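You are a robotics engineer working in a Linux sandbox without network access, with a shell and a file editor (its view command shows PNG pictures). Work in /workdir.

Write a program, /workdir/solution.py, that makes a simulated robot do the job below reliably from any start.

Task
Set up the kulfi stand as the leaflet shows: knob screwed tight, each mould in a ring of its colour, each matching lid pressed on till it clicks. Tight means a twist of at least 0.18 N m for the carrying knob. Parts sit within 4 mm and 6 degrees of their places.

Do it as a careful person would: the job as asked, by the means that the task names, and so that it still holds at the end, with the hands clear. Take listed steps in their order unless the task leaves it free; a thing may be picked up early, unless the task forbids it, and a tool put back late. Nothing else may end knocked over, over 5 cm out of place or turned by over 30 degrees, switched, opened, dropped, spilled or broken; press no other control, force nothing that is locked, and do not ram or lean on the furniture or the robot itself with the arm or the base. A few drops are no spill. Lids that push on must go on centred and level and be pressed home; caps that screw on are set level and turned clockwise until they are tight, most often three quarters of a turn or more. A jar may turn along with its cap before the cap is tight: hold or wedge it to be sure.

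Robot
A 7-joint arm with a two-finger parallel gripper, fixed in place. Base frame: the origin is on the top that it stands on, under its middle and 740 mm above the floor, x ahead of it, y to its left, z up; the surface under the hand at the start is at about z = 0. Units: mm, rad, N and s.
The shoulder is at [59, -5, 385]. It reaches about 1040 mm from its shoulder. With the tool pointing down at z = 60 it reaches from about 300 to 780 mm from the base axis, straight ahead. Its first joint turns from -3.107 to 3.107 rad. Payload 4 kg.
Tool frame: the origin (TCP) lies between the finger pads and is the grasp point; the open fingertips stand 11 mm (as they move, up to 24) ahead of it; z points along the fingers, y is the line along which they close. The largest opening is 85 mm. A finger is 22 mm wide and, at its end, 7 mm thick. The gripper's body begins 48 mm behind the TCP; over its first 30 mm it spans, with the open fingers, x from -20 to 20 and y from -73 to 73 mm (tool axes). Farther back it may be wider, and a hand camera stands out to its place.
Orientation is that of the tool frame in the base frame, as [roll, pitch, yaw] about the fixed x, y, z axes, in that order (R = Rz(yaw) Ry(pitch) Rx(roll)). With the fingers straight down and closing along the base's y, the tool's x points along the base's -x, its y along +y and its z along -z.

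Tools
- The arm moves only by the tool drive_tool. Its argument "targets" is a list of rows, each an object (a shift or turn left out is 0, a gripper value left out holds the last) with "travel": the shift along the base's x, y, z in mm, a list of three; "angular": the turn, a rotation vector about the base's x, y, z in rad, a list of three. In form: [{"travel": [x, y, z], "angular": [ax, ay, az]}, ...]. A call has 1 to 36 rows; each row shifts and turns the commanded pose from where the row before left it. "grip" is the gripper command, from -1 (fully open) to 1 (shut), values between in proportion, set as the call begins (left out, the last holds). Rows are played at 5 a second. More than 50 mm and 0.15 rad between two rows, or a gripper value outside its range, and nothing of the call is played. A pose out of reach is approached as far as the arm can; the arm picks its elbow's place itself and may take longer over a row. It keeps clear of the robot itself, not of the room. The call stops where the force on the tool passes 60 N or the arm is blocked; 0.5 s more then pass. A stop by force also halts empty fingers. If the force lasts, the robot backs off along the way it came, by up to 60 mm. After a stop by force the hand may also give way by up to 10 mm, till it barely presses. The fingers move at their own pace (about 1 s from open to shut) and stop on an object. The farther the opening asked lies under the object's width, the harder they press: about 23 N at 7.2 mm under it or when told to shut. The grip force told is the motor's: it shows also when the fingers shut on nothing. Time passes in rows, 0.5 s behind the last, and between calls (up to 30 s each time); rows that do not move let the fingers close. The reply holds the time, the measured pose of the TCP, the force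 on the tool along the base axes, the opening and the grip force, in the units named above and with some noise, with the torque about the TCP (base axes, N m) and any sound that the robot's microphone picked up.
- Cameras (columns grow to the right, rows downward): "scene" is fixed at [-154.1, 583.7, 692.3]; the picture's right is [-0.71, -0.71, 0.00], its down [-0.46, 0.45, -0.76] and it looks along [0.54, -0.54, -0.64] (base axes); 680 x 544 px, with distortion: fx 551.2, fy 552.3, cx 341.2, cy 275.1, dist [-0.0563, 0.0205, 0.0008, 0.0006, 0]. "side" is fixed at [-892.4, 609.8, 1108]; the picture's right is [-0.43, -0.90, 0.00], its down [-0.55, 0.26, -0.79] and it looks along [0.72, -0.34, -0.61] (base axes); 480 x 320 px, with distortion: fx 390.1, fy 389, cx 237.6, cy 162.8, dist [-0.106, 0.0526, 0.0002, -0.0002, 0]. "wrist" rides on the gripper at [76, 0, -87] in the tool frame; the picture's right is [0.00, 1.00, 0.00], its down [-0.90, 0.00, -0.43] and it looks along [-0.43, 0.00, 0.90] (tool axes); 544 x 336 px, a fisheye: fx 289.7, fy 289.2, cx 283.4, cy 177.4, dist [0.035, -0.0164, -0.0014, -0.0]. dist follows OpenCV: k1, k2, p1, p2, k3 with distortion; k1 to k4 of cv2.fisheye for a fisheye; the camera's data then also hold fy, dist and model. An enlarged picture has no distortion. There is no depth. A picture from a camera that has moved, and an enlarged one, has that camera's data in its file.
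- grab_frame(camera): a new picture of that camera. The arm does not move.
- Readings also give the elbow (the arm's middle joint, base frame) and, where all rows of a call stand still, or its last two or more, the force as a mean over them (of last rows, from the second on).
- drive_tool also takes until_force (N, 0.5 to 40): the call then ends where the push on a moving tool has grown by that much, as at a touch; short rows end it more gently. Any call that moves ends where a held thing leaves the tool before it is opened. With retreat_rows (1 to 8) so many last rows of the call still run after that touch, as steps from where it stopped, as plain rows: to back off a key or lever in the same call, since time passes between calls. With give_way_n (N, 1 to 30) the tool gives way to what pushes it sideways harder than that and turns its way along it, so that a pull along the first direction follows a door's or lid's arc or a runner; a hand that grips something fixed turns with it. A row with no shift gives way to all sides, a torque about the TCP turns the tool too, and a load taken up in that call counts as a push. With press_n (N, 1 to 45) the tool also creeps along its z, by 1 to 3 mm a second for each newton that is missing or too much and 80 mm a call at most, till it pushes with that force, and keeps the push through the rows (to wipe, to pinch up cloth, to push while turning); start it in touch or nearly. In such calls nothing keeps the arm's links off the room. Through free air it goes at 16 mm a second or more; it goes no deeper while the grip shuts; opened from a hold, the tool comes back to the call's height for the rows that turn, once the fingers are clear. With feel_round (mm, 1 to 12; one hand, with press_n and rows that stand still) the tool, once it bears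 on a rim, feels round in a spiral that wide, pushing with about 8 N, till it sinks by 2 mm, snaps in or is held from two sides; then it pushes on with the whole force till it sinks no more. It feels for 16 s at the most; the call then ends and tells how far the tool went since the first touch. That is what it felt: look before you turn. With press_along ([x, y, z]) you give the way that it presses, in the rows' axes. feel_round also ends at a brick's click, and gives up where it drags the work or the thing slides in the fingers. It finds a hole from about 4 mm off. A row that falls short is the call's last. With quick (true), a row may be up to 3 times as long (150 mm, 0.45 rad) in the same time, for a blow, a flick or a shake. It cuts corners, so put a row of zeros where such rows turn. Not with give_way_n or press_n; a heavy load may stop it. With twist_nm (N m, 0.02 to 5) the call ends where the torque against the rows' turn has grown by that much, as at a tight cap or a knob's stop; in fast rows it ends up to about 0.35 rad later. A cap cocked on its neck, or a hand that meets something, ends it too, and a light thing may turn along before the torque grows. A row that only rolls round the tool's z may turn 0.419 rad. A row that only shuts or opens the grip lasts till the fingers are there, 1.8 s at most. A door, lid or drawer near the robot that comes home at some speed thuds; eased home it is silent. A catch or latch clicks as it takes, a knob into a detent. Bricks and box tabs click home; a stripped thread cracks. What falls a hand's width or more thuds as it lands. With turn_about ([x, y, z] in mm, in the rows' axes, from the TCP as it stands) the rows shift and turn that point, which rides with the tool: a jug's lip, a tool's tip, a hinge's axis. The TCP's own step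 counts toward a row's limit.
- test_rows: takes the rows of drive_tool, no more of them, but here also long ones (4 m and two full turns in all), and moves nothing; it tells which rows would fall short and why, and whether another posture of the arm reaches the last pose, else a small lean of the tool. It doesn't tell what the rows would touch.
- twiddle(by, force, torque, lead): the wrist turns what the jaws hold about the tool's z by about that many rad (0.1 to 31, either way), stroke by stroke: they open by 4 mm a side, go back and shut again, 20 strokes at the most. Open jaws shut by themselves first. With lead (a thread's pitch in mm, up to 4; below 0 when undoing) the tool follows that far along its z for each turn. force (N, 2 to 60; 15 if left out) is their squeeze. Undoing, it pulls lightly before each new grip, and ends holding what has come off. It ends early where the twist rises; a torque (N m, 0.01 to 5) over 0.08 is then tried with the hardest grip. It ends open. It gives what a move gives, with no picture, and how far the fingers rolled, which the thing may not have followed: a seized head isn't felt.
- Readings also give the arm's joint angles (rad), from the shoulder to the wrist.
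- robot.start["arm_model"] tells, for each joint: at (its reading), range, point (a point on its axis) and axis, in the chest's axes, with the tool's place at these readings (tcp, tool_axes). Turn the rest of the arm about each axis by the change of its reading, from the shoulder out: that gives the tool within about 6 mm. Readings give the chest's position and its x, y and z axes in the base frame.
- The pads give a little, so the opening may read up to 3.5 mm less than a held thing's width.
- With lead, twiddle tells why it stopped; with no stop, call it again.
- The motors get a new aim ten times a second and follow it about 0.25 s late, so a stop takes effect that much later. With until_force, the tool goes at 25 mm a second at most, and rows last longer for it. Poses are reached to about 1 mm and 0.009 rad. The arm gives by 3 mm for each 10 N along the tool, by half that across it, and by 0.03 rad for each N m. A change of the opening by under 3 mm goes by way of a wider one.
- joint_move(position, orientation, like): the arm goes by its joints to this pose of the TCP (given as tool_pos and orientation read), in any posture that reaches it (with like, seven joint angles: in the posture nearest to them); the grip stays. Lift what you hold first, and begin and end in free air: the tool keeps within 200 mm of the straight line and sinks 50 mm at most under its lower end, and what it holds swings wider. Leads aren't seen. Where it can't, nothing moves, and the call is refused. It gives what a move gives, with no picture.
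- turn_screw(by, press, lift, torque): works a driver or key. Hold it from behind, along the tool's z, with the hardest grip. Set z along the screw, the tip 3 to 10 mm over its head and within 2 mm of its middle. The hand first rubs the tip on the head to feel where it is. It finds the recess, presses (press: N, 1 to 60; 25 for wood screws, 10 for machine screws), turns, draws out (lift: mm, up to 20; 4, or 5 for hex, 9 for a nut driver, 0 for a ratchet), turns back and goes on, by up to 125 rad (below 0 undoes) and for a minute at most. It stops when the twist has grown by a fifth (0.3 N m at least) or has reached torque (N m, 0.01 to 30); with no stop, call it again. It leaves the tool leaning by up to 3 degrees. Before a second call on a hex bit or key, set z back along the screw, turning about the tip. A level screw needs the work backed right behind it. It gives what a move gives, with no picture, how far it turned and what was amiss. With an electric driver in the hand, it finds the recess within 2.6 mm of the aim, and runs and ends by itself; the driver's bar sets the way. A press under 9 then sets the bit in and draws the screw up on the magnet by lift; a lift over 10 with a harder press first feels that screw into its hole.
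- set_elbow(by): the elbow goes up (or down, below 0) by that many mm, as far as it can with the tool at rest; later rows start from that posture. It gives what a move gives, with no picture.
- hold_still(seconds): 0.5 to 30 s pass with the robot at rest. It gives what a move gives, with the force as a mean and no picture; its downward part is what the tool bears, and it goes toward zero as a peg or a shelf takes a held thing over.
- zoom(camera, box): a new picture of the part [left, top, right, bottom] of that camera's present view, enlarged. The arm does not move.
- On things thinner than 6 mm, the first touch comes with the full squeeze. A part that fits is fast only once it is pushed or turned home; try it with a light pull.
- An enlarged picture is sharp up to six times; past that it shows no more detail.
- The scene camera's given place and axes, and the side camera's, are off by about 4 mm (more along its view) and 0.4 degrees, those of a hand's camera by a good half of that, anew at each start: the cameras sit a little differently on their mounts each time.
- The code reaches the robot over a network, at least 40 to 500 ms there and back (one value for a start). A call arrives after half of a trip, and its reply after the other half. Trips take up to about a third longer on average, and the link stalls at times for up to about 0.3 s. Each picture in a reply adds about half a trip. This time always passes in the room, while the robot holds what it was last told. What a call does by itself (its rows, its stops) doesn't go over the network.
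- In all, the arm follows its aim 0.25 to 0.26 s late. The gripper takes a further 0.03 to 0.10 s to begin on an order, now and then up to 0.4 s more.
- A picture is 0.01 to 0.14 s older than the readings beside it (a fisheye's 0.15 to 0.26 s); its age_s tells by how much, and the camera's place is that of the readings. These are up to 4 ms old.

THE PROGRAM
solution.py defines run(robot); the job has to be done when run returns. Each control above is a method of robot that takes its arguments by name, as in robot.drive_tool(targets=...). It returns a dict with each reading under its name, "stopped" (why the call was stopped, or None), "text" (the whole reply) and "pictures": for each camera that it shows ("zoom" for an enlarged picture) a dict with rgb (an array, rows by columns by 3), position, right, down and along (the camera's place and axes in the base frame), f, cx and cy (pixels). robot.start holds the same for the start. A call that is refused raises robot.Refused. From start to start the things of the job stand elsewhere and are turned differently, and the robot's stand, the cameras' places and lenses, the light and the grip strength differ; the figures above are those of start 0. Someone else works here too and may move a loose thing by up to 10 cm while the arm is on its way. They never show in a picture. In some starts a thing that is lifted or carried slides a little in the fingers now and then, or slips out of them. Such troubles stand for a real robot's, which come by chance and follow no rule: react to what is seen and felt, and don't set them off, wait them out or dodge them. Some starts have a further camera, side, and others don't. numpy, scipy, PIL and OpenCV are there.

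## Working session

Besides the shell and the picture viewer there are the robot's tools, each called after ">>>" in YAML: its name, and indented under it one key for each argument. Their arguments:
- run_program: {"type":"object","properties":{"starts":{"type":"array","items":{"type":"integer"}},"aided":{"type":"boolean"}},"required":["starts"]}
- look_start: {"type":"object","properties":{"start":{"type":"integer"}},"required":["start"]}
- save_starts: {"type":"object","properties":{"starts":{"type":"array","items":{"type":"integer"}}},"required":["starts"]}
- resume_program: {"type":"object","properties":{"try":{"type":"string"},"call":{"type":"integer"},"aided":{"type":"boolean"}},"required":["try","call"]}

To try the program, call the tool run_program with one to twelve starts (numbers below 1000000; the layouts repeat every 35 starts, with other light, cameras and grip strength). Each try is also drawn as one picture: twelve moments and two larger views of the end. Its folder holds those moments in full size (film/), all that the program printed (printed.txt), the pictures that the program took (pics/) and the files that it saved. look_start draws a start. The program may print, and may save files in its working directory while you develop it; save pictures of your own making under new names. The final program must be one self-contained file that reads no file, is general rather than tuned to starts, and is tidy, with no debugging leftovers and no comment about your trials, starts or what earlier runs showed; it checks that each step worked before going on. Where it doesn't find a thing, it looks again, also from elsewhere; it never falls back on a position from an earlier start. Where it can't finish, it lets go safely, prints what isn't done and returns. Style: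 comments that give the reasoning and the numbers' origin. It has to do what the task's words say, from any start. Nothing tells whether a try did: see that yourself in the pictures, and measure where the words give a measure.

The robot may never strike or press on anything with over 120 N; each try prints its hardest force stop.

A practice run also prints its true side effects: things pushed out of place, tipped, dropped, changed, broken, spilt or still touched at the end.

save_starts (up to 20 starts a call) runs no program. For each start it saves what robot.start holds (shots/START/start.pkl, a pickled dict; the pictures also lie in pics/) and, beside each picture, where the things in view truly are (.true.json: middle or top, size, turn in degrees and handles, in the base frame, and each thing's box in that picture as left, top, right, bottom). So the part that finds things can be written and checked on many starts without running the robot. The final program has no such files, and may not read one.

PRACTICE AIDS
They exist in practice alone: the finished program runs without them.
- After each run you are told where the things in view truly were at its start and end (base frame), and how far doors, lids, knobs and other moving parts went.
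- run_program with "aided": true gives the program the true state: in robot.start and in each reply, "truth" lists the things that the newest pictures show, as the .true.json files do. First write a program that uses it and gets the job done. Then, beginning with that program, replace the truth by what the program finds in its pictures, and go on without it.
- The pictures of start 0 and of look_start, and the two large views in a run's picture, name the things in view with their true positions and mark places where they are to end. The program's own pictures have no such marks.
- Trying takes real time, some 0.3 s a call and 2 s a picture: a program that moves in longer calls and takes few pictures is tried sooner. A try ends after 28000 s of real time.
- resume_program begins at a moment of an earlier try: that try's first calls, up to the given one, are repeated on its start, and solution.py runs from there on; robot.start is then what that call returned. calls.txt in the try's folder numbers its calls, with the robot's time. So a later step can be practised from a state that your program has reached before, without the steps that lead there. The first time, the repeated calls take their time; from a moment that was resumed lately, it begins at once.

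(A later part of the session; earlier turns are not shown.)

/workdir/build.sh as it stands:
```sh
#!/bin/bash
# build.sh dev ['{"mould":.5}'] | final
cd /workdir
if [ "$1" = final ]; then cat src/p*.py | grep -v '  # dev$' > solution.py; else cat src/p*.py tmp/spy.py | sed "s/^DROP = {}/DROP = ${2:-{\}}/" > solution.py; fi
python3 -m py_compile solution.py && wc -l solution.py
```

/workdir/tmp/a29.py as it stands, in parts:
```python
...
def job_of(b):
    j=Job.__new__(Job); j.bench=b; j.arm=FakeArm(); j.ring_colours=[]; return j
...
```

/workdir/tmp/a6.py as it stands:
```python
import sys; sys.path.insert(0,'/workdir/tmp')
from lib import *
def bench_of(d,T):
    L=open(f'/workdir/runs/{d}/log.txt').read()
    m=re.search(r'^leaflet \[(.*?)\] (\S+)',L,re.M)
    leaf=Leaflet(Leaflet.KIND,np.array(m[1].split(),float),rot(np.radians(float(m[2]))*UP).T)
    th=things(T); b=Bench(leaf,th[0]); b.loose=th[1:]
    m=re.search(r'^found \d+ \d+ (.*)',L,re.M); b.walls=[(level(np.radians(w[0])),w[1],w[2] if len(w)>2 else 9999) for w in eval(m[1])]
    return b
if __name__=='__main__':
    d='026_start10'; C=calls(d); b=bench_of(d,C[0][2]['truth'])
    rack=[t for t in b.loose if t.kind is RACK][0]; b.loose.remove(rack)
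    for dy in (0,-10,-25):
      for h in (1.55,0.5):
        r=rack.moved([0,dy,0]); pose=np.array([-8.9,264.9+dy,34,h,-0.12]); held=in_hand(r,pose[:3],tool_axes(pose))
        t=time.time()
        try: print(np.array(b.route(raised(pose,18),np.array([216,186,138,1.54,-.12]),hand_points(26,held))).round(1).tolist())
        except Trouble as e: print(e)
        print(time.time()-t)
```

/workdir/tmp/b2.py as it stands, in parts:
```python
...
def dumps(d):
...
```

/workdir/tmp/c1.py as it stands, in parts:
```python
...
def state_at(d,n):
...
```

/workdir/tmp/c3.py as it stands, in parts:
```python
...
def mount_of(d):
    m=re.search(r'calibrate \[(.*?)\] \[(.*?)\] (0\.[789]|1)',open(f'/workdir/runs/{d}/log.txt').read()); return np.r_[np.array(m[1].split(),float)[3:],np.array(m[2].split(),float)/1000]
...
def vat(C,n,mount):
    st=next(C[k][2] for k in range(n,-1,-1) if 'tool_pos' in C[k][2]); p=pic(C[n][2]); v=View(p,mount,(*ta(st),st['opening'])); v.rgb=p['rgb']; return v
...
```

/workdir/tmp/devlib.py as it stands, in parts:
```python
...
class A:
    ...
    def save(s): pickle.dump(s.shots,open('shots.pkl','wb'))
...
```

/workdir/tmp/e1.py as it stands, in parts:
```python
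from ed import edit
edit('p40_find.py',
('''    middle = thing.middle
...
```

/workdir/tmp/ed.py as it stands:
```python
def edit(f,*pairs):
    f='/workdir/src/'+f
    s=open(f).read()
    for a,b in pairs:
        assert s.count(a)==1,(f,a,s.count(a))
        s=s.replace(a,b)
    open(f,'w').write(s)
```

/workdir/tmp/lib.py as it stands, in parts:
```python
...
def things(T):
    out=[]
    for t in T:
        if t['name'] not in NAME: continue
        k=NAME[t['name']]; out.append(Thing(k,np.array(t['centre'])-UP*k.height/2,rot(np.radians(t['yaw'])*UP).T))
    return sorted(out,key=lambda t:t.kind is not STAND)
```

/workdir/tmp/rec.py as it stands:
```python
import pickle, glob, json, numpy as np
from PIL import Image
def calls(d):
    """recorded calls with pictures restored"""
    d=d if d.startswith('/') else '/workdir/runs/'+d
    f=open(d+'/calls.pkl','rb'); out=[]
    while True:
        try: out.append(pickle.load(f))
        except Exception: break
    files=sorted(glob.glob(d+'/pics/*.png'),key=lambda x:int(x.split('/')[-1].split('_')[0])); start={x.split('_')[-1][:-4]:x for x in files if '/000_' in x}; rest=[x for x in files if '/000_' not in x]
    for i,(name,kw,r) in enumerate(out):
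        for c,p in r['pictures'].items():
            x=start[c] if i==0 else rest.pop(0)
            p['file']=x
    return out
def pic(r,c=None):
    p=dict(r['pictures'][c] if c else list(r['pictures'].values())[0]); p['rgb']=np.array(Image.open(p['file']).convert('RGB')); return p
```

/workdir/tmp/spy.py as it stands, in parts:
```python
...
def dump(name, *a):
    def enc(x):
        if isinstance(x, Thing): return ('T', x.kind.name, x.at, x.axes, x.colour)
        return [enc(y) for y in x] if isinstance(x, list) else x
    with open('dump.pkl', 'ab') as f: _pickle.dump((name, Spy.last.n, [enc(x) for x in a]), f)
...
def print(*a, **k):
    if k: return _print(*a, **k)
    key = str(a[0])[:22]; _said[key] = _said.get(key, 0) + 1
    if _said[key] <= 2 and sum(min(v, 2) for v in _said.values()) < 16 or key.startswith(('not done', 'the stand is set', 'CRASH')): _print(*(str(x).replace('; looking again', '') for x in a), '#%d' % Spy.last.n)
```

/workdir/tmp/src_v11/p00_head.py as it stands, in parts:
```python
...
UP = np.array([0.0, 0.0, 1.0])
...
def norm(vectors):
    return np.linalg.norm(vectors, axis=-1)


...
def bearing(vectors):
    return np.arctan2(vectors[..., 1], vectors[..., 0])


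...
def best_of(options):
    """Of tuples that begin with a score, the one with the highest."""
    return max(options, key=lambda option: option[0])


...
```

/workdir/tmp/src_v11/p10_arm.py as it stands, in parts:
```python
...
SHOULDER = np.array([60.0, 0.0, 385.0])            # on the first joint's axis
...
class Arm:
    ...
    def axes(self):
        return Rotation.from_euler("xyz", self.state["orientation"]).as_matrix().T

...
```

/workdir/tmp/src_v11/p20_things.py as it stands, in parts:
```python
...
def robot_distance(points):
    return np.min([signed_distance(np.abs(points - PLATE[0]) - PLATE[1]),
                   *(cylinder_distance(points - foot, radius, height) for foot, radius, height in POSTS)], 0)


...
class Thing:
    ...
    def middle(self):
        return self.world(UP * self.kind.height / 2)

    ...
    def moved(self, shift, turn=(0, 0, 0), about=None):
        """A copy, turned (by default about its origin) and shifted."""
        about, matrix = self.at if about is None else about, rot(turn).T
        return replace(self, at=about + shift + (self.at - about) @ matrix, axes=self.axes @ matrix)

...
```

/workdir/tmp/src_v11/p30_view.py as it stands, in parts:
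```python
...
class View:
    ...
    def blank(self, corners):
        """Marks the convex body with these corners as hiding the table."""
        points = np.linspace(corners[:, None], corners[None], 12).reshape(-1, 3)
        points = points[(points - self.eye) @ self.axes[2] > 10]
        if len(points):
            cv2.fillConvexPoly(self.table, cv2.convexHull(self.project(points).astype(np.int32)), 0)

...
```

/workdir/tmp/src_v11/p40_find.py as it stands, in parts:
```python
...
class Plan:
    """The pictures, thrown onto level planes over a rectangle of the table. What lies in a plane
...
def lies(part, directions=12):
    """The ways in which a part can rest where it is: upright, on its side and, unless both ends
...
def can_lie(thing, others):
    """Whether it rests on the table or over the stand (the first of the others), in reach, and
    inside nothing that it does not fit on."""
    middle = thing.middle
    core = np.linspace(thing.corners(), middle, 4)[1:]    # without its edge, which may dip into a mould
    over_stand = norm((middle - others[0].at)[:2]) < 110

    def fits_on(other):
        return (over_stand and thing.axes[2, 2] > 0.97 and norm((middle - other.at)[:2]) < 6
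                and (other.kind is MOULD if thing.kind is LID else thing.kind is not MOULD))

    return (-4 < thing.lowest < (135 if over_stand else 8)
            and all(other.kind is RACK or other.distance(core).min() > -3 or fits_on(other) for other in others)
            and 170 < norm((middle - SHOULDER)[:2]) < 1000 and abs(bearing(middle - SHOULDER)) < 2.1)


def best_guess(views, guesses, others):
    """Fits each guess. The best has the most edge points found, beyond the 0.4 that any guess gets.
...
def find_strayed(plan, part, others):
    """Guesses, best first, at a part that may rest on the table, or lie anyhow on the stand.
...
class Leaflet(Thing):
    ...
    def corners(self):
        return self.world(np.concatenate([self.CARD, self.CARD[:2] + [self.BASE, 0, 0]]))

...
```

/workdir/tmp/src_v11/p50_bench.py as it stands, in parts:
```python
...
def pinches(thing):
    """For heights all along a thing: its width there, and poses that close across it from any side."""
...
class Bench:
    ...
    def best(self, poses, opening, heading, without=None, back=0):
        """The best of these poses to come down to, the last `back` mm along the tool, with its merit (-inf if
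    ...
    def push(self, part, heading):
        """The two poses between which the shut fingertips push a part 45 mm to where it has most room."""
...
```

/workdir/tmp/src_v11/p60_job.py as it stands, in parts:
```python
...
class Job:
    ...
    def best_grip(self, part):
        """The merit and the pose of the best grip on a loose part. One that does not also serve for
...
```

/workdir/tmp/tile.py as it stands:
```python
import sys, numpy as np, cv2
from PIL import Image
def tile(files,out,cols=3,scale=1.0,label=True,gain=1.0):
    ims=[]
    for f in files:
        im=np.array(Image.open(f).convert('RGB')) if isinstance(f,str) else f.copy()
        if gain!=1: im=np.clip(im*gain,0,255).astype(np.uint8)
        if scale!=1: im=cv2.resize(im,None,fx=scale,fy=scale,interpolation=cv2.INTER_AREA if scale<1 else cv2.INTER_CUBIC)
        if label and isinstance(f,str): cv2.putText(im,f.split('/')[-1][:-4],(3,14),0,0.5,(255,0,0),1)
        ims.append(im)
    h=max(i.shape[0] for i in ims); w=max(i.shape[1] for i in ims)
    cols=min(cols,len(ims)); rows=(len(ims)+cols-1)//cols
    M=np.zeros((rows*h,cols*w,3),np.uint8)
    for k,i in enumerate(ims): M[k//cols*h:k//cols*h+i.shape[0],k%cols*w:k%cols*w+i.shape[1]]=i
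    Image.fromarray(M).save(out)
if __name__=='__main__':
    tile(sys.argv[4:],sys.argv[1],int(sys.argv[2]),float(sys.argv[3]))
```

```bash
cd /workdir && cat tmp/g11.py; cat tmp/c1.py; cat tmp/mkres.py; cat tmp/lg.sh tmp/ev.sh; ls runs | tail -14
```

```text
from c1 import *
from c3 import vat,mount_of
import lib
lib.truth=lambda *a:''
INV={v:k for k,v in NAME.items()}
def err(t,T):
    c=[x for x in T if x['name']==INV[t.kind]]
    return min([norm((x['centre']-t.middle)[:2]) for x in c] or [-1])
t0=time.time(); tot=0
for f in sorted(glob.glob('/workdir/runs/044_start120/dump.pkl'),reverse=True):
    d=f.split('/')[3]
    try: C=calls(d); M=mount_of(d)
    except Exception: continue
    for n in [c for _,c,a in dumps(d)][:7]:
        if time.time()-t0>450: break
        s=state_at(d,n); b=s['bench']; Z=[k for k in range(n,0,-1) if C[k][0]=='grab_frame'][:3]
        if n-Z[-1]>12 or not C[Z[0]][2].get('truth'): continue
        V=[vat(C,k,M) for k in Z]; T=sum((C[k][2]['truth'] for k in Z),[])
        for v in V: v.blank(b.leaflet.corners())
        spot={c:a for _,c,a in dumps(d)}[n][1]
        job=Job.__new__(Job); job.held=None; job.bench=b; job.mount=M; job.note=lambda *a:0; job.check_stand=lambda v:0
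        old={t:(t.at.copy(),err(t,T)) for t in b.loose}; seen=job.refresh(V,spot,40); tot+=1
        ch=['%s moved %.0f err %.1f->%.1f'%(t,norm(t.at-old[t][0]),old[t][1],err(t,T)) for t in b.loose if norm(t.at-old[t][0])>3]
        if ch: print(d,n,s['part'],len(seen)//2,ch)
        if d=='044_start120' and n>125 and n<140:
            k=[k for k in range(147,0,-1) if C[k][0]=='zoom'][:3]; W=[vat(C,q,M) for q in k]; part=s['part']
            G=find_strayed(Plan(V,spot[:2]-330,spot[:2]+330,2),part,b.things()); print('   guesses',[g.middle.round().tolist() for g in G[:3]])
            near=[g for g in G if norm(g.middle[:2]-[596,239])<20]; fnd,sh=best_guess(W,near[:20]+lies(near[0]),b.things()); print('   ',fnd.middle,sh)
print(tot,time.time()-t0)
# rebuilds the job as it was at a search, without loading pictures
import sys; sys.path.insert(0,'/workdir/tmp')
from b2 import *
from a29 import job_of
def state_at(d,n):
    L=open(f'/workdir/runs/{d}/log.txt').read(); D={c:a for _,c,a in dumps(d)}; part,spot,others,places=D[n]
    m=re.search(r'^leaflet \[(.*?)\] (\S+)',L,re.M); leaf=Leaflet(Leaflet.KIND,np.array(m[1].split(),float),rot(np.radians(float(m[2]))*UP).T)
    st=others[0]; b=Bench(leaf,st); b.built=[t for t in others if norm((t.at-st.at)[:2])<75 and (t is st or t.at[2]>3)]; b.loose=[t for t in others if t not in b.built]
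    m=re.search(r'^found \d+ \d+ (.*)',L,re.M); b.walls=[(level(np.radians(w[0])),w[1],w[2]) for w in eval(m[1])]
    m=re.search(r'calibrate \[(.*?)\] \[(.*?)\] (0\.[789]|1)',L); mount=np.r_[np.array(m[1].split(),float)[3:],np.array(m[2].split(),float)/1000]
    rc=['']*6; R=st.world(RINGS)
    for t in [t for t in b.built if t.kind is MOULD]+[p for p in places if p.kind is MOULD]:
        k=np.argmin(norm((R-t.at)[:,:2])); rc[k]=rc[(k+3)%6]=t.colour
    if rc.count('')==2: rc=[c or [x for x in COLOURS if x not in rc][0] for c in rc]
    homes=[t.at for t in things(calls(d)[0][2]['truth'])]
    return dict(bench=b,part=part,mount=mount,rc=rc,homes=homes)
if __name__=='__main__':
  for d,n in (('033_start31',346),('033_start20',277),('033_start12',191),('033_start12',352),('033_start7',182)):
    s=state_at(d,n); b=s['bench']; print(d,n,str(s['part']),s['rc'],'stand',b.stand.at,[ (str(t),b.stand.own(t.at).round().tolist()) for t in b.built[3:]])
  print([c for _,c,a in dumps('033_start3')])
# mkres.py RUN n : appends to the dev build the job's state at the search dump n; resume at the printed call
import sys
from c1 import *
d,n=sys.argv[1],int(sys.argv[2]); s=state_at(d,n); b=s['bench']; C=calls(d)
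T=lambda t:f"Thing({t.kind.name.upper()},np.array({t.at.tolist()}),np.array({t.axes.tolist()}),{t.colour!r})"
pics={c:{k:(v.tolist() if isinstance(v,np.ndarray) else v) for k,v in p.items()} for c,p in C[0][2]['pictures'].items()}
src=f'''
_Job=Job
class Job(_Job):
    def __init__(s, robot):
        P={pics!r}
        for p in P.values():
            for k in ('position','right','down','along'): p[k]=np.array(p[k])
        P['wrist']['rgb']=np.zeros((336,544,3),np.uint8)
        st=robot.hold_still(seconds=0.5); robot.start=dict(st,pictures=P)
        super().__init__(robot)
        b=s.bench=Bench(Leaflet(Leaflet.KIND,np.array({b.leaflet.at.tolist()}),np.array({b.leaflet.axes.tolist()})),None)
        b.built=[{",".join(map(T,b.built))}]; b.loose=[{",".join(map(T,b.loose))}]
        b.walls=[(np.array(n),d,np.inf if h>9000 else h) for n,d,h in {[(w[0].tolist(),w[1],w[2]) for w in b.walls]}]
        s.mount=np.array({s['mount'].tolist()}); s.homes=np.array({np.array(s['homes']).tolist()}); s.seen=[1]
        s.lost=[{T(s['part'])}]; s.tight=any(t.kind is KNOB for t in b.built); s.ring_colours={s['rc']!r} if s.tight and all({s['rc']!r}) else []
        s.inspections=0 if any(t.kind is LID for t in b.built) else 3
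    def note(s,*a): pass
'''
open('/workdir/solution.py','a').write(src)
print('dumps',[c for _,c,a in dumps(d)]); print(str(s['part']),s['rc'],[str(t) for t in b.built],[str(t) for t in b.loose])
#!/bin/bash
# lg.sh run from to [width]: compact log between call numbers
awk -v a=$2 -v b=$3 '/^#[0-9]+ /{n=substr($1,2)+0} n>=a&&n<=b' /workdir/runs/$1/log.txt | grep -v recognise | sed -e 's/drive_tool //' -e "s/{'camera': 'wrist'.*//" -e "s/'turn_about': \[[^]]*\], //" -e "s/\('grip': -\?[01]\.[0-9][0-9]\)[0-9]*/\1/" -e "s/'d': \[0.0, 0.0, 0.0\]//" -e "s/'//g" -e "s/ q \[[^]]*\]//" -e "s/; the commanded pose is now the measured one//" | cut -c1-${4:-200}
#!/bin/bash
# ev.sh run [from to]: the notable events
/workdir/tmp/lg.sh $1 ${2:-0} ${3:-99999} 400 | awk '/^#[0-9]+ /{n=$1; if ($0~/snap|thud|crack/ && $0!~/until_force|press_n/) print n, "thud"; next} /TROUBLE|close|pull out|nudge|set down|peck|pressed|not tight|askew|Traceback|Error/ || (/^pick/ && /merit -/) {print n, $0}' | sed -e 's/array(//g' -e 's/foot_top_z.*//' -e 's/yaw: [-0-9.]*, //' -e 's/  */ /g' -e 's/\.[0-9][0-9]* /. /2g' -e 's/TROUBLE/!/' | cut -c1-${W:-170}
046_start137
046_start138
046_start139
046_start140
047_start141
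047_start142
047_start143
047_start144
047_start145
047_start146
047_start147
047_start148
047_start149
047_start150
```

```bash
cd /workdir && cat tmp/spy.py; cat tmp/lib.py | head -60
```

```text
# ======== dev only
import pickle as _pickle
np.set_printoptions(precision=2, suppress=True, linewidth=200)
DROP = {}
_LOG = open('log.txt', 'w')
def log(*a): print(*a, file=_LOG, flush=True)
_SKIP = ('stopped','text','time','tool_pos','orientation','force','wrist_torque','opening','finger_force','joint angles','elbow',"joints allow a turn about the tool's z of",'chest position','chest axes','truth','pictures','arm_model','mean force')
class Spy:
    def __init__(s, robot):
        s.robot, s.start, s.Refused, s.n = robot, robot.start, robot.Refused, 0; Spy.last = s
        s.out = open('calls.pkl', 'wb'); s.truth = robot.start.get('truth'); s.keep('start', {}, robot.start)
    def keep(s, name, kw, r):
        q = dict(r); q['pictures'] = {c: {k: v for k, v in p.items() if k != 'rgb'} for c, p in (r.get('pictures') or {}).items()}
        _pickle.dump((name, kw, q), s.out); s.out.flush()
    busy, armed, dropped = False, None, 0
    rng = np.random.default_rng()
    def inject(s, kw):
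        job = s.job
        if s.busy: return
        if not job.held: s.armed = None; return
        if 'until_force' in kw or 'twist_nm' in kw or len(kw['targets']) < 7 or 'press_n' in kw: return
        if s.armed is None: s.armed = s.rng.random() < DROP.get(job.held.kind.name, 0) and s.dropped < 7
        if not s.armed: return
        ks = np.arange(1, len(kw['targets']) - 1)
        if DROP.get('near'):
            P = job.arm.tcp + np.cumsum([t['travel'] for t in kw['targets']], 0)[ks - 1]
            ks = ks[norm((P - job.bench.stand.at)[:, :2]) < 100]
            if not len(ks) or job.tries == 0 or job.regripped: return
        s.busy, s.armed = True, False; s.dropped += 1
        k = int(s.rng.choice(ks))
        r = s.drive_tool(targets=kw['targets'][:k])
        y = Rotation.from_euler('xyz', r['orientation']).as_matrix()[:, 1]
        if r['tool_pos'][2] - job.held.kind.height > 40:
            tilt = s.rng.uniform(-0.3, 0.5 if job.held.kind is not LID else 1.2) * (job.held.kind is not RACK)
            if DROP.get('near'): tilt = s.rng.uniform(-0.15, 0.25) * (job.held.kind is not RACK)
            s.drive_tool(targets=[{'angular': (y * tilt / 9).tolist()}] * 9)
        s.drive_tool(targets=[{}], grip=1 - 2 * (r['opening'] + 14) / 85)
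        s.drive_tool(targets=[{}] * 5)
        r = dict(s.drive_tool(targets=[{}], grip=1.0)); r['stopped'] = 'INJECTED DROP of ' + str(job.held) + ' at ' + str(r['tool_pos'])
        s.busy = False
        return r
    def __getattr__(s, name):
        def call(**kw):
            if name == 'drive_tool' and DROP and (r := s.inject(kw)): return r
            r = getattr(s.robot, name)(**kw); s.n += 1; s.keep(name, kw, r)
            if r.get('truth'): s.truth = r['truth']
            o = {k: v for k, v in kw.items() if k != 'targets'}
            if 'targets' in kw: o['n'] = len(kw['targets']); o['d'] = np.round(np.sum([t.get('travel',[0,0,0]) for t in kw['targets']], 0), 1).tolist()
            if 'tool_pos' in r and name not in ('zoom', 'grab_frame'):
                log(f'#{s.n}', name, o, 't', r['time'], r['tool_pos'], 'F', r['force'], 'Mz', r['wrist_torque'][2], 'w', r['opening'], 'q', np.round(r['joint angles'], 1), r['stopped'] or '', {k: v for k, v in r.items() if k not in _SKIP and k not in str(r['stopped'])} or '')
            else: log(f'#{s.n}', name, o, r['text'][:200] if name == 'test_rows' else '')
            return r
        return call

_NAME={'kulfi stand':'stand','spacer tube':'spacer','ring rack':'rack','carrying knob':'knob','kulfi mould':'mould','mould lid':'lid'}
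def truth(job, thing, full=False):
    T=[t for t in (job.robot.truth or []) if _NAME.get(t['name'])==thing.kind.name]
    if not T: return None
    t=min(T,key=lambda t:norm(t['centre']-thing.middle)); e=np.round(thing.middle-t['centre'],1).tolist()
    if thing.kind.name in('stand','rack'): e.append(round(float(np.degrees(wrap(thing.turn-np.radians(t['yaw']),SIXTH))),1))
    return (e,{k:v for k,v in t.items() if k not in('name','size','box')}) if full else e
def dump(name, *a):
    def enc(x):
        if isinstance(x, Thing): return ('T', x.kind.name, x.at, x.axes, x.colour)
        return [enc(y) for y in x] if isinstance(x, list) else x
    with open('dump.pkl', 'ab') as f: _pickle.dump((name, Spy.last.n, [enc(x) for x in a]), f)
def report(job):
    job.robot.truth=job.robot.start.get('truth'); log('   errors',[(str(t),truth(job,t) and truth(job,t)[:2]) for t in job.bench.things()])

_run = run
def run(robot):
    import traceback
    try: _run(robot)
    except Exception as e:
        log(traceback.format_exc()); tb = traceback.extract_tb(e.__traceback__)
        print('CRASH', repr(e)[:200], [(f.name, f.lineno) for f in tb[-4:]])

_print, _said = print, {}
def print(*a, **k):
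    if k: return _print(*a, **k)
    key = str(a[0])[:22]; _said[key] = _said.get(key, 0) + 1
    if _said[key] <= 2 and sum(min(v, 2) for v in _said.values()) < 16 or key.startswith(('not done', 'the stand is set', 'CRASH')): _print(*(str(x).replace('; looking again', '') for x in a), '#%d' % Spy.last.n)
import sys,glob,pickle,time; sys.path.insert(0,'/workdir/tmp')
from rec import calls,pic
from tile import tile
def log(*a): pass
for _f in sorted(glob.glob('/workdir/src/p*.py')): exec(compile(open(_f).read(),_f,'exec'))
np.set_printoptions(precision=2,suppress=True,linewidth=190)
NAME={'kulfi stand':STAND,'spacer tube':SPACER,'ring rack':RACK,'carrying knob':KNOB,'kulfi mould':MOULD,'mould lid':LID}
def views(d,kinds=('wrist',),mount=np.zeros(6)):
    C=calls(d); out=[]; st=C[0][2]
    for i,(n,k,r) in enumerate(C):
        if 'tool_pos' in r: st=r
        if i and r['pictures'] and k.get('camera')=='wrist' and list(r['pictures'])[0] in kinds:
            p=pic(r); v=View(p,mount,(np.array(st['tool_pos']),Rotation.from_euler('xyz',st['orientation']).as_matrix().T,st['opening'])); v.rgb=p['rgb']; v.n=i; v.truth=r.get('truth'); out.append(v)
    return out,C[0][2].get('truth')
def draw(v,things,scale=1,others=()):
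    im=cv2.resize(np.clip(v.rgb*(150/np.percentile(v.rgb,70)),0,255).astype(np.uint8),None,fx=scale,fy=scale,interpolation=cv2.INTER_CUBIC)
    for t in things:
        P=t.world(t.edges(v.eye)[0]); 
        for u in v.project(P[v.sees(P,[*things,*others])]): cv2.circle(im,tuple(int(x) for x in np.round(((u+.5)*scale-.5)*16)),12,(0,255,255),-1,cv2.LINE_AA,4)
    return im
import re
def setup(d):
    V,T=views(d,('wrist','zoom'))
    m=re.search(r'calibrate \[(.*?)\] \[(.*?)\] (0\.[789]|1)',open(f'/workdir/runs/{d}/log.txt').read())
    mount=np.r_[np.array(m[1].split(),float)[3:],np.array(m[2].split(),float)/1000]
    import os
    if not os.path.exists(f'/workdir/tmp/mountc_{d}.npy') and d<'031':
        L=open(f'/workdir/runs/{d}/log.txt').read(); m=re.search(r'^calibrate \[(.*?)\] \[(.*?)\] (0\.[789]|1)',L,re.M); D={v.n:v for v in V}
        W=[D[int(n)] for n in re.findall(r'^#(\d+) zoom',L[:m.start()],re.M)[-3:]]; stand=things(W[-1].truth)[0]; stand.at[2]=0
        x,s=fit(W,lambda v:[stand.moved([v[0],v[1],0],v[2]*UP)],[8,8,.1,3,3,3,.005,.005,.005],(20,10,6,3,1.5,1,.7),remount=True); np.save(f'/workdir/tmp/mountc_{d}.npy',x[3:])
    if d<'031': mount=np.load(f'/workdir/tmp/mountc_{d}.npy')
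    m=re.search(r'^leaflet \[(.*?)\] (\S+)',open(f'/workdir/runs/{d}/log.txt').read(),re.M)
    L=Leaflet(Leaflet.KIND,np.array(m[1].split(),float),rot(np.radians(float(m[2]))*UP).T)
    for v in V: v.remount(mount); v.blank(L.corners())
    return {v.n:v for v in V},T
def things(T):
    out=[]
    for t in T:
        if t['name'] not in NAME: continue
        k=NAME[t['name']]; out.append(Thing(k,np.array(t['centre'])-UP*k.height/2,rot(np.radians(t['yaw'])*UP).T))
    return sorted(out,key=lambda t:t.kind is not STAND)
```

```bash
cd /workdir && W=200 tmp/ev.sh 047_start142 295 420 | head -40; echo ------; W=200 tmp/ev.sh 047_start143 60 190 | head -40; cat tmp/b2.py | head -30; cat tmp/c3.py | head -20; cat tmp/a29.py | head -20; ls runs/047_start142 runs/047_start142/film | head -40
```

```text
#313 ! INJECTED DROP of green mould at [348.8, -74.6, 193.1]
#327 close [ 417.74 -115. 67. ] ([ 426.33, -103.83, 17.68]), [ 0.08, -0.99, 0.08]), 0.48, ([-52.7, -23.8, -29.3], {centre: [479.0, -80.0, 47.0], tilt: 0, 
#333 close [399.74 -9. 37. ] ([405.17, -14. , 74.42]), [ 0. , 0.34, -0.94]), 0.49, ([-73.8, 65.7, 27.4], {centre: [479.0, -80.0, 47.0], tilt: 0, 
#339 close [ 451.74 -125. 37. ] ([ 448.81, -126.18, 49.98]), [-0.09, 0.08, -0.99]), 0.46, ([-30.2, -46.2, 3.0], {centre: [479.0, -80.0, 47.0], tilt: 0, 
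#339 ! the green mould is not near [348. -70.]
#354 close [421.32 16. 61. ] ([416.76, 8.05, 50.69]), [-0.12, -0.05, -0.99]), 0.42, ([-62.2, 88.0, 3.7], {centre: [479.0, -80.0, 47.0], tilt: 0, 
#354 ! the green mould is not near [387. -42.]
#368 close [ 415.06 -144. 67. ] ([ 413.14, -143.89, 36.85]), [-0.81, 0.57, 0.12]), 0.35, ([-65.9, -63.9, -10.1], {centre: [479.0, -80.0, 47.0], tilt: 0, 
#374 close [ 397.06 -162. 85. ] ([ 387.64, -149.88, 98.06]), [ 0.44, 0.25, -0.86]), 0.27, ([-91.4, -69.9, 51.1], {centre: [479.0, -80.0, 47.0], tilt: 0, 
#380 close [ 375.06 -154. 73. ] ([ 375.49, -152.84, 58.89]), [0.01, 1. , 0.06]), 0.25, ([-103.5, -72.8, 11.9], {centre: [479.0, -80.0, 47.0], tilt: 0, 
#380 ! the green mould is not near [ 171. -311.]
#394 close [383.88 36. 91. ] ([382.29, 36.13, 67. ]), [ 0.57, -0.82, 0.06]), 0.27, ([-96.7, 116.1, 20.7], {centre: [479.0, -80.0, 47.0], tilt: 0, 
#400 close [399.88 18. 61. ] ([409.46, 28.21, 72.37]), [ 0. , -1. , 0.08]), 0.30, ([-69.5, 108.2, 25.4], {centre: [479.0, -80.0, 47.0], tilt: 0, 
#406 close [423.88 -23. 43. ] ([427.16, -25.45, 40.51]), [ 0. , -0.05, -0.99]), 0.39, ([-51.8, 54.5, -6.5], {centre: [479.0, -80.0, 47.0], tilt: 0, 
#406 ! the green mould is not near [246. 273.]
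#420 close [434.79 -43. 91. ] ([433. , -42.63, 78.81]), [-0.02, -0.15, 0.99]), 0.47, ([-45.6, 37.4, 31.8], {centre: [479.0, -80.0, 47.0], tilt: 0, 
------
#65 close [346.95 -3. 12. ] ([347.08, -4.02, 11.33]), [0.17, 0.99, 0.01]), 0.91, ([0.1, -0.0, -0.7], {centre: [347.0, -4.0, 12.0], tilt: 90, 
#65 pick white spacer [344.11 -21. 12. ] merit -28. [350. 14. 27. 1. -0. 0. ]
#72 set down white spacer 0.0 6 [458. -84. 0. ] 1. [455. -99. 43. 1. 0. 0. ]
#77 ! INJECTED DROP of white spacer at [356.2, 10.4, 79.9]
#91 close [343.92 -50. 13. ] ([345.52, -49.54, 25.05]), [ 0.18, -0.37, -0.91]), 0.40, ([143.5, -104.5, 13.0], {centre: [202.0, 55.0, 12.0], tilt: 90, 
#97 close [285.92 -74. 25. ] ([284.44, -74.76, 12.83]), [0. , 0.87, 0. ]), 0.38, ([82.4, -129.8, 0.8], {centre: [202.0, 55.0, 12.0], tilt: 90, 
#103 close [ 325.92 -168. 25. ] ([ 322.38, -171.92, 27. ]), [-0.04, -0.49, -0.87]), 0.44, ([120.4, -226.9, 15.0], {centre: [202.0, 55.0, 12.0], tilt: 90, 
#103 ! the white spacer is not near [350. -22.]
#118 close [396.26 -94. 13. ] ([395.68, -94.49, 9.12]), [0.95, 0.32, 0.01]), 0.47, ([193.7, -149.5, -2.9], {centre: [202.0, 55.0, 12.0], tilt: 90, 
#124 close [ 378.26 -156. 25. ] ([ 377. , -156.19, 20.45]), [ 0.45, -0.89, -0.03]), 0.46, ([175.9, -211.2, 8.4], {centre: [202.0, 55.0, 12.0], tilt: 90, 
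#130 close [ 272.26 -138. 19. ] ([ 271.41, -134.79, 13.67]), [ 1. , -0.09, 0.01]), 0.45, ([69.4, -189.8, 1.7], {centre: [202.0, 55.0, 12.0], tilt: 90, 
#130 ! the white spacer is not near [ 370. -112.]
#144 close [386.92 -60. 31. ] ([380.56, -65.47, 25.92]), [ 0.67, 0.73, -0.14]), 0.44, ([178.6, -120.5, 13.9], {centre: [202.0, 55.0, 12.0], tilt: 90, 
#150 close [278.92 -40. 37. ] ([284.13, -59.54, 18.82]), [-0.06, -0.92, -0.39]), 0.30, ([82.1, -114.5, 6.8], {centre: [202.0, 55.0, 12.0], tilt: 90, 
#156 close [346.92 187. 18. ] ([346.89, 184.44, 9.63]), [0.56, 0.83, 0.04]), 0.49, ([144.9, 129.4, -2.4], {centre: [202.0, 55.0, 12.0], tilt: 90, 
#156 ! the white spacer is not near [301. 226.]
#171 close [ 433.23 -124. 61. ] ([ 417.64, -124.39, 41.15]), [-0.34, 0. , -0.92]), 0.24, ([215.6, -179.4, 29.1], {centre: [202.0, 55.0, 12.0], tilt: 90, 
#177 close [ 419.23 -106. 31. ] ([ 418.54, -104.29, 23.01]), [-0.54, -0. , -0.24]), 0.33, ([216.5, -159.3, 11.0], {centre: [202.0, 55.0, 12.0], tilt: 90, 
#183 close [423.23 -64. 43. ] ([419.27, -64.28, 16.44]), [-0.85, -0. , -0.16]), 0.26, ([217.3, -119.3, 4.4], {centre: [202.0, 55.0, 12.0], tilt: 90, 
#183 ! the white spacer is not near [739. -32.]
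import sys,os; sys.path.insert(0,'/workdir/tmp')
from lib import *
def dumps(d):
    out=[]; K={k.name:k for k in (STAND,*PARTS)}
    def dec(x):
        if isinstance(x,tuple) and x and isinstance(x[0],str) and x[0]=='T': return Thing(K[x[1]],x[2],x[3],x[4])
        return [dec(y) for y in x] if isinstance(x,list) else x
    if not os.path.exists(f'/workdir/runs/{d}/dump.pkl'): return out
    with open(f'/workdir/runs/{d}/dump.pkl','rb') as f:
        while True:
            try: n,c,a=pickle.load(f)
            except EOFError: return out
            out.append((n,c,dec(a)))
import sys; sys.path.insert(0,'/workdir/tmp')
from a6 import *
from PIL import Image
def mount_of(d):
    m=re.search(r'calibrate \[(.*?)\] \[(.*?)\] (0\.[789]|1)',open(f'/workdir/runs/{d}/log.txt').read()); return np.r_[np.array(m[1].split(),float)[3:],np.array(m[2].split(),float)/1000]
def ta(st): return np.array(st['tool_pos']),Rotation.from_euler('xyz',st['orientation']).as_matrix().T
def vat(C,n,mount):
    st=next(C[k][2] for k in range(n,-1,-1) if 'tool_pos' in C[k][2]); p=pic(C[n][2]); v=View(p,mount,(*ta(st),st['opening'])); v.rgb=p['rgb']; return v
if __name__=='__main__':
  d='034_start45'; C=calls(d); M=mount_of(d); rack=[t for t in things(C[0][2]['truth']) if t.kind is RACK][0]
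  held=in_hand(rack,*ta(C[51][2])); ims=[]
  for n in (55,58):
    v=vat(C,n,M); t=[t for t in C[n][2]['truth'] if t['name']=='ring rack'][0]; th=carried(held,*v.hand[:2]); ax=v.hand[1]
    R=[]
    for tw in np.arange(0,2*np.pi,.3):
        g=Thing(RACK,np.zeros(3),rot(np.radians(t['yaw'])*UP).T).moved(0,np.radians(t['tilt'])*level(tw)); g=g.moved(t['centre']-g.middle)
        R.append(fit_free([v],g,(2,1.5,1,.7))[::-1])
    s,g=best_of(R); print(n,'%.2f'%s,'middle',g.middle-t['centre'],'pivot moved',(g.world(UP*20)-th.world(UP*20))@ax.T,'rot',Rotation.from_matrix(g.axes.T@th.axes).as_rotvec()@ax.T,'axis',g.axes[2]@ax.T,held.axes[2])
    t0=time.time(); f,s=fit_held(v,th); print('   fit_held %.2f'%s,'pivot moved',(f.world(UP*20)-th.world(UP*20))@ax.T,'rot',Rotation.from_matrix(f.axes.T@th.axes).as_rotvec()@ax.T,'%.0fs'%(time.time()-t0))
    if n==55: ims=[draw(v,[g]),draw(v,[f])]
import sys,os; sys.path.insert(0,'/workdir/tmp')
from a6 import *
class FakeArm: pose=np.array([400,0,200,0,0.,0])
def job_of(b):
    j=Job.__new__(Job); j.bench=b; j.arm=FakeArm(); j.ring_colours=[]; return j
if __name__=='__main__':
 for d in sys.argv[1:]:
  V,T=setup(d); b=bench_of(d,T); mount=np.load(f'mountc_{d}.npy'); W,_=views(d,('wrist',),np.zeros(6)); W=W[:12]
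  t0=time.time(); L=find_leaflet(Plan(W[:9],(-400,-1000),(1200,1000),4))
  for v in W: v.remount(mount)
  L1,s1=fit_standing(W,L,(6,4,2.5))
  for v in W: v.blank(L.corners())
  L2,s2=fit_standing(W,L,(6,4,2.5))
  print(d,*['%s %.2f |'%(b.leaflet.own(l.at)[:2],np.degrees(l.turn-b.leaflet.turn)) for l in (L,L1,L2)],'%.2f %.2f'%(s1,s2))
  if d.endswith('19'):
    b.leaflet=L2; sp=[t for t in b.loose if t.kind is SPACER][0]; sp.colour='white'; print(L2.own(sp.at)); m,p=job_of(b).best_grip(sp); print(m,p)
    if p is not None: print([b.clearance(raised(p,z)[None],hand_points(42),sp) for z in (0,25,70,100)], posture(p)[2])
runs/047_start142:
calls.pkl
calls.txt
dump.pkl
film
film.png
log.txt
pics
printed.txt
solution.py

runs/047_start142/film:
00_0s.png
01_56s.png
02_129s.png
03_267s.png
04_437s.png
05_687s.png
06_952s.png
07_1176s.png
08_1452s.png
09_1987s.png
10_2452s.png
11_2976s.png
```

```bash
cd /workdir/tmp && cat tile.py | head -20; cat > h1.py <<'EOF'
from c1 import *
from c3 import vat,mount_of
ims=[]
for d,k in (('047_start142',None),('047_start143',None)):
    C=calls(d); M=mount_of(d); D=dumps(d); ns=[c for _,c,a in D]; print(d,ns[:14])
    n=[c for c in ns if c>(313 if '142' in d else 77)][0]
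    Z=[k for k in range(n,0,-1) if C[k][0]=='grab_frame'][:3]
    for z in Z:
        v=vat(C,z,M); im=np.clip(v.rgb*(150/np.percentile(v.rgb,70)),0,255).astype(np.uint8)
        im=np.where(v.table[...,None]>0,im,(im*0.6+np.array([0,0,80])).astype(np.uint8)); ims.append(im)
        print(z,v.hand[0],[ (t['name'],t['centre'],t['tilt']) for t in C[z][2]['truth'] if norm(np.array(t['centre'][:2]))<260])
from PIL import Image
Image.fromarray(np.vstack([np.hstack(ims[:3]),np.hstack(ims[3:])])).save('v.png')
EOF
timeout 300 python3 h1.py
```

```text
import sys, numpy as np, cv2
from PIL import Image
def tile(files,out,cols=3,scale=1.0,label=True,gain=1.0):
    ims=[]
    for f in files:
        im=np.array(Image.open(f).convert('RGB')) if isinstance(f,str) else f.copy()
        if gain!=1: im=np.clip(im*gain,0,255).astype(np.uint8)
        if scale!=1: im=cv2.resize(im,None,fx=scale,fy=scale,interpolation=cv2.INTER_AREA if scale<1 else cv2.INTER_CUBIC)
        if label and isinstance(f,str): cv2.putText(im,f.split('/')[-1][:-4],(3,14),0,0.5,(255,0,0),1)
        ims.append(im)
    h=max(i.shape[0] for i in ims); w=max(i.shape[1] for i in ims)
    cols=min(cols,len(ims)); rows=(len(ims)+cols-1)//cols
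    M=np.zeros((rows*h,cols*w,3),np.uint8)
    for k,i in enumerate(ims): M[k//cols*h:k//cols*h+i.shape[0],k%cols*w:k%cols*w+i.shape[1]]=i
    Image.fromarray(M).save(out)
if __name__=='__main__':
    tile(sys.argv[4:],sys.argv[1],int(sys.argv[2]),float(sys.argv[3]))
047_start142 [64, 109, 136, 164, 191, 321, 347, 362, 388, 414, 440, 467, 481, 489]
321 [346.6 -70.1 239.9] [('kulfi mould', [151.0, -29.0, 17.0], 85)]
319 [347.1 -71.2 219.5] [('kulfi mould', [151.0, -29.0, 17.0], 85)]
317 [349.3 -68.3 260.3] [('kulfi mould', [151.0, -29.0, 17.0], 85)]
047_start143 [59, 85, 111, 138, 164, 192, 218, 245, 265, 279, 305, 332, 358, 385]
85 [349.9 -21.3 239.7] [('spacer tube', [202.0, 55.0, 12.0], 90)]
83 [350.1 -21.5 219.2] [('spacer tube', [202.0, 55.0, 12.0], 90)]
81 [348.9 -23.1 259.8] [('spacer tube', [202.0, 55.0, 12.0], 90)]
```

View /workdir/tmp/v.png

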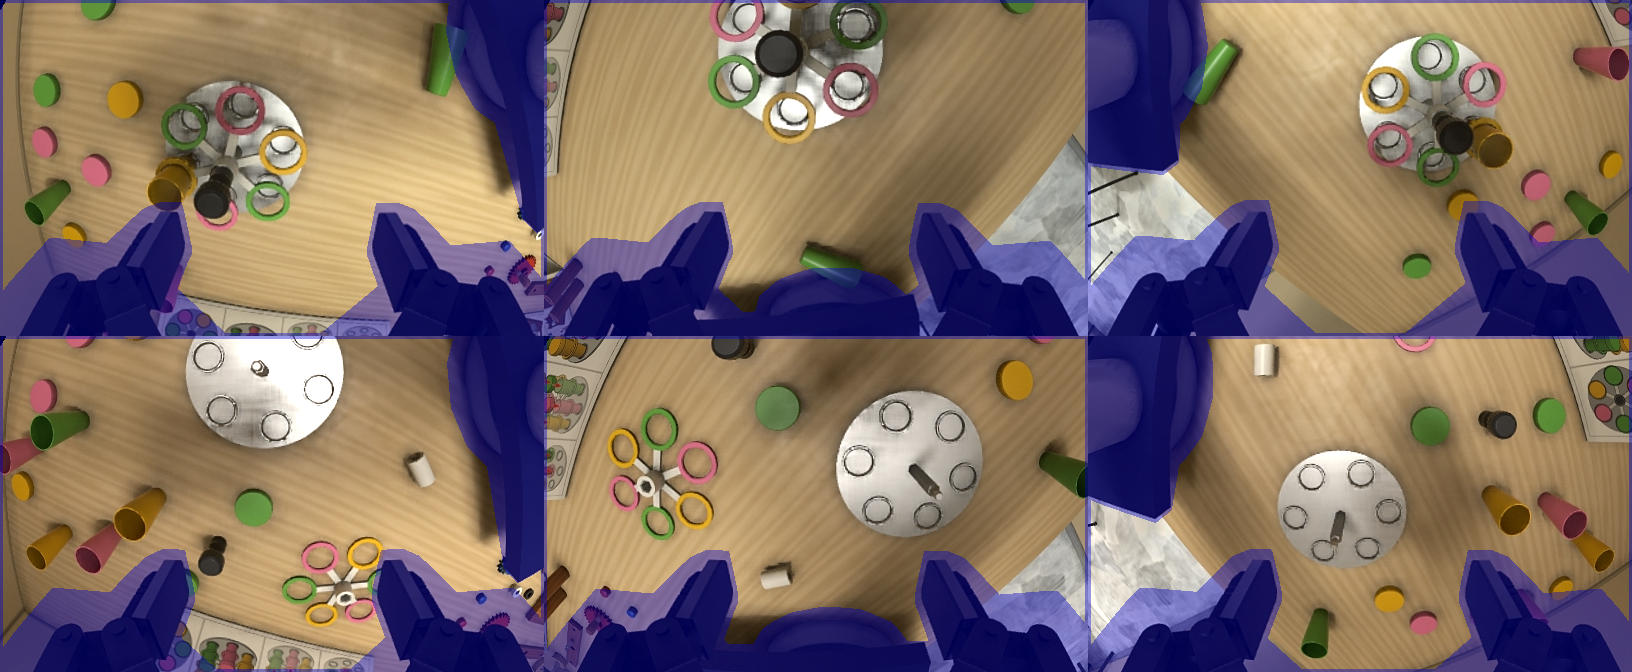

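```bash
cd /workdir/tmp && python3 - <<'EOF'
from ed import edit
edit('p40_find.py',("""            and 170 < norm((middle - SHOULDER)[:2]) < 1000 and abs(bearing(middle - SHOULDER)) < 2.1)""",
"""            and robot_distance(middle) > 0
            and norm((middle - SHOULDER)[:2]) < 1000 and abs(bearing(middle - SHOULDER)) < 2.1)"""))
EOF
cat > h2.py <<'EOF'
from c1 import *
from c3 import vat,mount_of
import lib
lib.truth=lambda *a:''
for d,n in (('047_start142',321),('047_start143',85)):
    C=calls(d); M=mount_of(d); s=state_at(d,n); b=s['bench']; part=s['part']
    Z=[k for k in range(n,0,-1) if C[k][0]=='grab_frame'][:3]
    V=[vat(C,k,M) for k in Z]
    for v in V: v.blank(b.leaflet.corners())
    spot={c:a for _,c,a in dumps(d)}[n][1]
    G=find_strayed(Plan(V,spot[:2]-330,spot[:2]+330,2),part,b.things()); print(d,'guesses',[(g.middle.round().tolist(),g.axes[2].round(1).tolist()) for g in G[:3]])
    near=[g for g in G if norm((g.middle-G[0].middle)[:2])<20]; f,sh=best_guess(V,near[:20]+lies(near[0]),b.things()); print('   ',f.middle,f.axes[2],sh)
    f=f.moved(-f.lowest*UP); b.loose.append(f)
    job=job_of(b); job.ring_colours=s['rc']
    t0=time.time(); print('   grip',job.best_grip(f),time.time()-t0)
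    print('   pinch',best_of((*b.best(poses, width + 8, 0, back=25), width) for width, poses in pinches(f)))
    print('   push',b.push(f,0))
    pickle.dump((f.kind.name,f.at,f.axes,f.colour),open(f'found_{d}.pkl','wb'))
EOF
timeout 500 python3 h2.py
```

```text
047_start142 guesses [([160.0, -36.0, 16.0], [0.5, 0.9, 0.1]), ([162.0, -36.0, 16.0], [0.5, 0.9, 0.1]), ([160.0, -36.0, 16.0], [0.7, 0.7, 0.1])]
    [150.56 -29.78  16.39] [-0.62 -0.78  0.1 ] 0.8442211055276382
   grip (-inf, None) 0.16554999351501465
   pinch (np.float64(-6.575383667379325), array([179.5 ,   6.82,  26.94,   0.9 ,  -0.72,  -0.  ]), np.float64(26.875))
   push None
047_start143 guesses [([200.0, 56.0, 12.0], [0.3, -1.0, 0.0]), ([202.0, 54.0, 12.0], [0.3, -1.0, 0.0]), ([200.0, 56.0, 12.0], [-0.3, 1.0, -0.0])]
    [201.35  55.81  10.26] [ 0.17 -0.98 -0.03] 0.7458333333333333
   grip (np.float64(-25.00897198885867), array([205.17,  36.89,  27.9 ,  -1.34,  -0.72,   0.  ])) 0.2858598232269287
   pinch (np.float64(-inf), array([201.83,  53.1 ,  27.1 ,   1.74,  -0.6 ,  -0.  ]), np.float64(24.0))
   push [array([171.27,  56.22,  34.05,   0.21,  -0.5 ,   0.  ]), array([226.27,  56.22,  34.05,   0.21,  -0.5 ,   0.  ])]
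```

```bash
cd /workdir && ./build.sh dev && cd tmp && python3 mkres.py 047_start142 321 && grep -n "^ *31[0-9]" ../runs/047_start142/calls.txt | cut -c1-140
```

```text
2119 solution.py
dumps [64, 109, 136, 164, 191, 321, 347, 362, 388, 414, 440, 467, 481, 489, 515, 536, 563, 589, 615, 641, 655, 663, 689, 704, 730, 757, 783, 810, 818, 826, 852, 873, 900, 926, 946, 972, 980, 988, 1014, 1035, 1062, 1088, 1114, 1140]
green mould ['yellow', 'pink', 'green', 'yellow', 'pink', 'green'] ['stand', 'white spacer', 'rack', 'black knob', 'yellow mould'] ['pink mould', 'pink mould', 'yellow mould', 'green mould', 'pink lid', 'pink lid', 'yellow lid', 'yellow lid', 'green lid', 'green lid']
310:310 711.0 s drive_tool
311:311 712.1 s drive_tool
312:312 713.9 s drive_tool
313:313 715.6 s drive_tool
314:314 716.5 s drive_tool
315:315 718.5 s drive_tool
316:316 720.4 s drive_tool
317:317 720.6 s grab_frame
318:318 725.2 s drive_tool
319:319 725.5 s grab_frame
```

>>> resume_program:
  try: "047_start142"
  call: 315
  aided: true

```text
start 142: the program ran to its end; ended at 1231 s after 240 calls; force stops 0; side effects: none; picture: runs/048_start142/film.png
truly, at the start (base frame, mm): kulfi stand middle [420.0, -58.0, 44.0], turned -138.0 degrees; spacer tube middle [489.0, 126.0, 18.0], turned 98.0 degrees; ring rack middle [226.0, 110.0, 15.0], turned -48.0 degrees; kulfi mould middle [685.0, -168.0, 40.0], turned -152.0 degrees; kulfi mould middle [574.0, -25.0, 40.0], turned -178.0 degrees; kulfi mould middle [623.0, 45.0, 40.0], turned 15.0 degrees; kulfi mould middle [413.0, -229.0, 40.0], turned -45.0 degrees; kulfi mould middle [849.0, -10.0, 40.0], turned -104.0 degrees; kulfi mould middle [796.0, 68.0, 40.0], turned -113.0 degrees; carrying knob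 middle [321.0, 276.0, 29.0], turned -94.0 degrees; mould lid middle [448.0, -313.0, 7.0], turned 178.0 degrees; mould lid middle [744.0, -100.0, 7.0], turned -9.0 degrees; mould lid middle [653.0, -239.0, 7.0], turned 175.0 degrees; mould lid middle [589.0, -287.0, 7.0], turned -71.0 degrees; mould lid middle [493.0, -192.0, 7.0], turned -22.0 degrees; mould lid middle [602.0, -150.0, 7.0], turned -44.0 degrees
truly, at the end (base frame, mm): kulfi stand middle [420.0, -61.0, 44.0], turned -139.0 degrees; spacer tube middle [421.0, -61.0, 25.0], turned 100.0 degrees; ring rack middle [421.0, -60.0, 58.0], turned -79.0 degrees; kulfi mould middle [433.0, -121.0, 47.0], turned -132.0 degrees; kulfi mould middle [479.0, -80.0, 47.0], turned -156.0 degrees; kulfi mould middle [373.0, -101.0, 47.0], turned 13.0 degrees; kulfi mould middle [409.0, 1.0, 47.0], turned -120.0 degrees; kulfi mould middle [362.0, -39.0, 47.0], turned 174.0 degrees; kulfi mould middle [468.0, -19.0, 47.0], turned -99.0 degrees; carrying knob middle [421.0, -60.0, 101.0], turned 162.0 degrees; mould lid middle [433.0, -121.0, 84.0], turned 177.0 degrees; mould lid middle [362.0, -39.0, 84.0], turned -23.0 degrees; mould lid middle [373.0, -101.0, 84.0], turned 91.0 degrees; mould lid middle [409.0, 1.0, 84.0], turned -65.0 degrees; mould lid middle [479.0, -80.0, 84.0], turned 6.0 degrees; mould lid middle [468.0, -19.0, 84.0], turned -83.0 degrees
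the stand is set up #240
```

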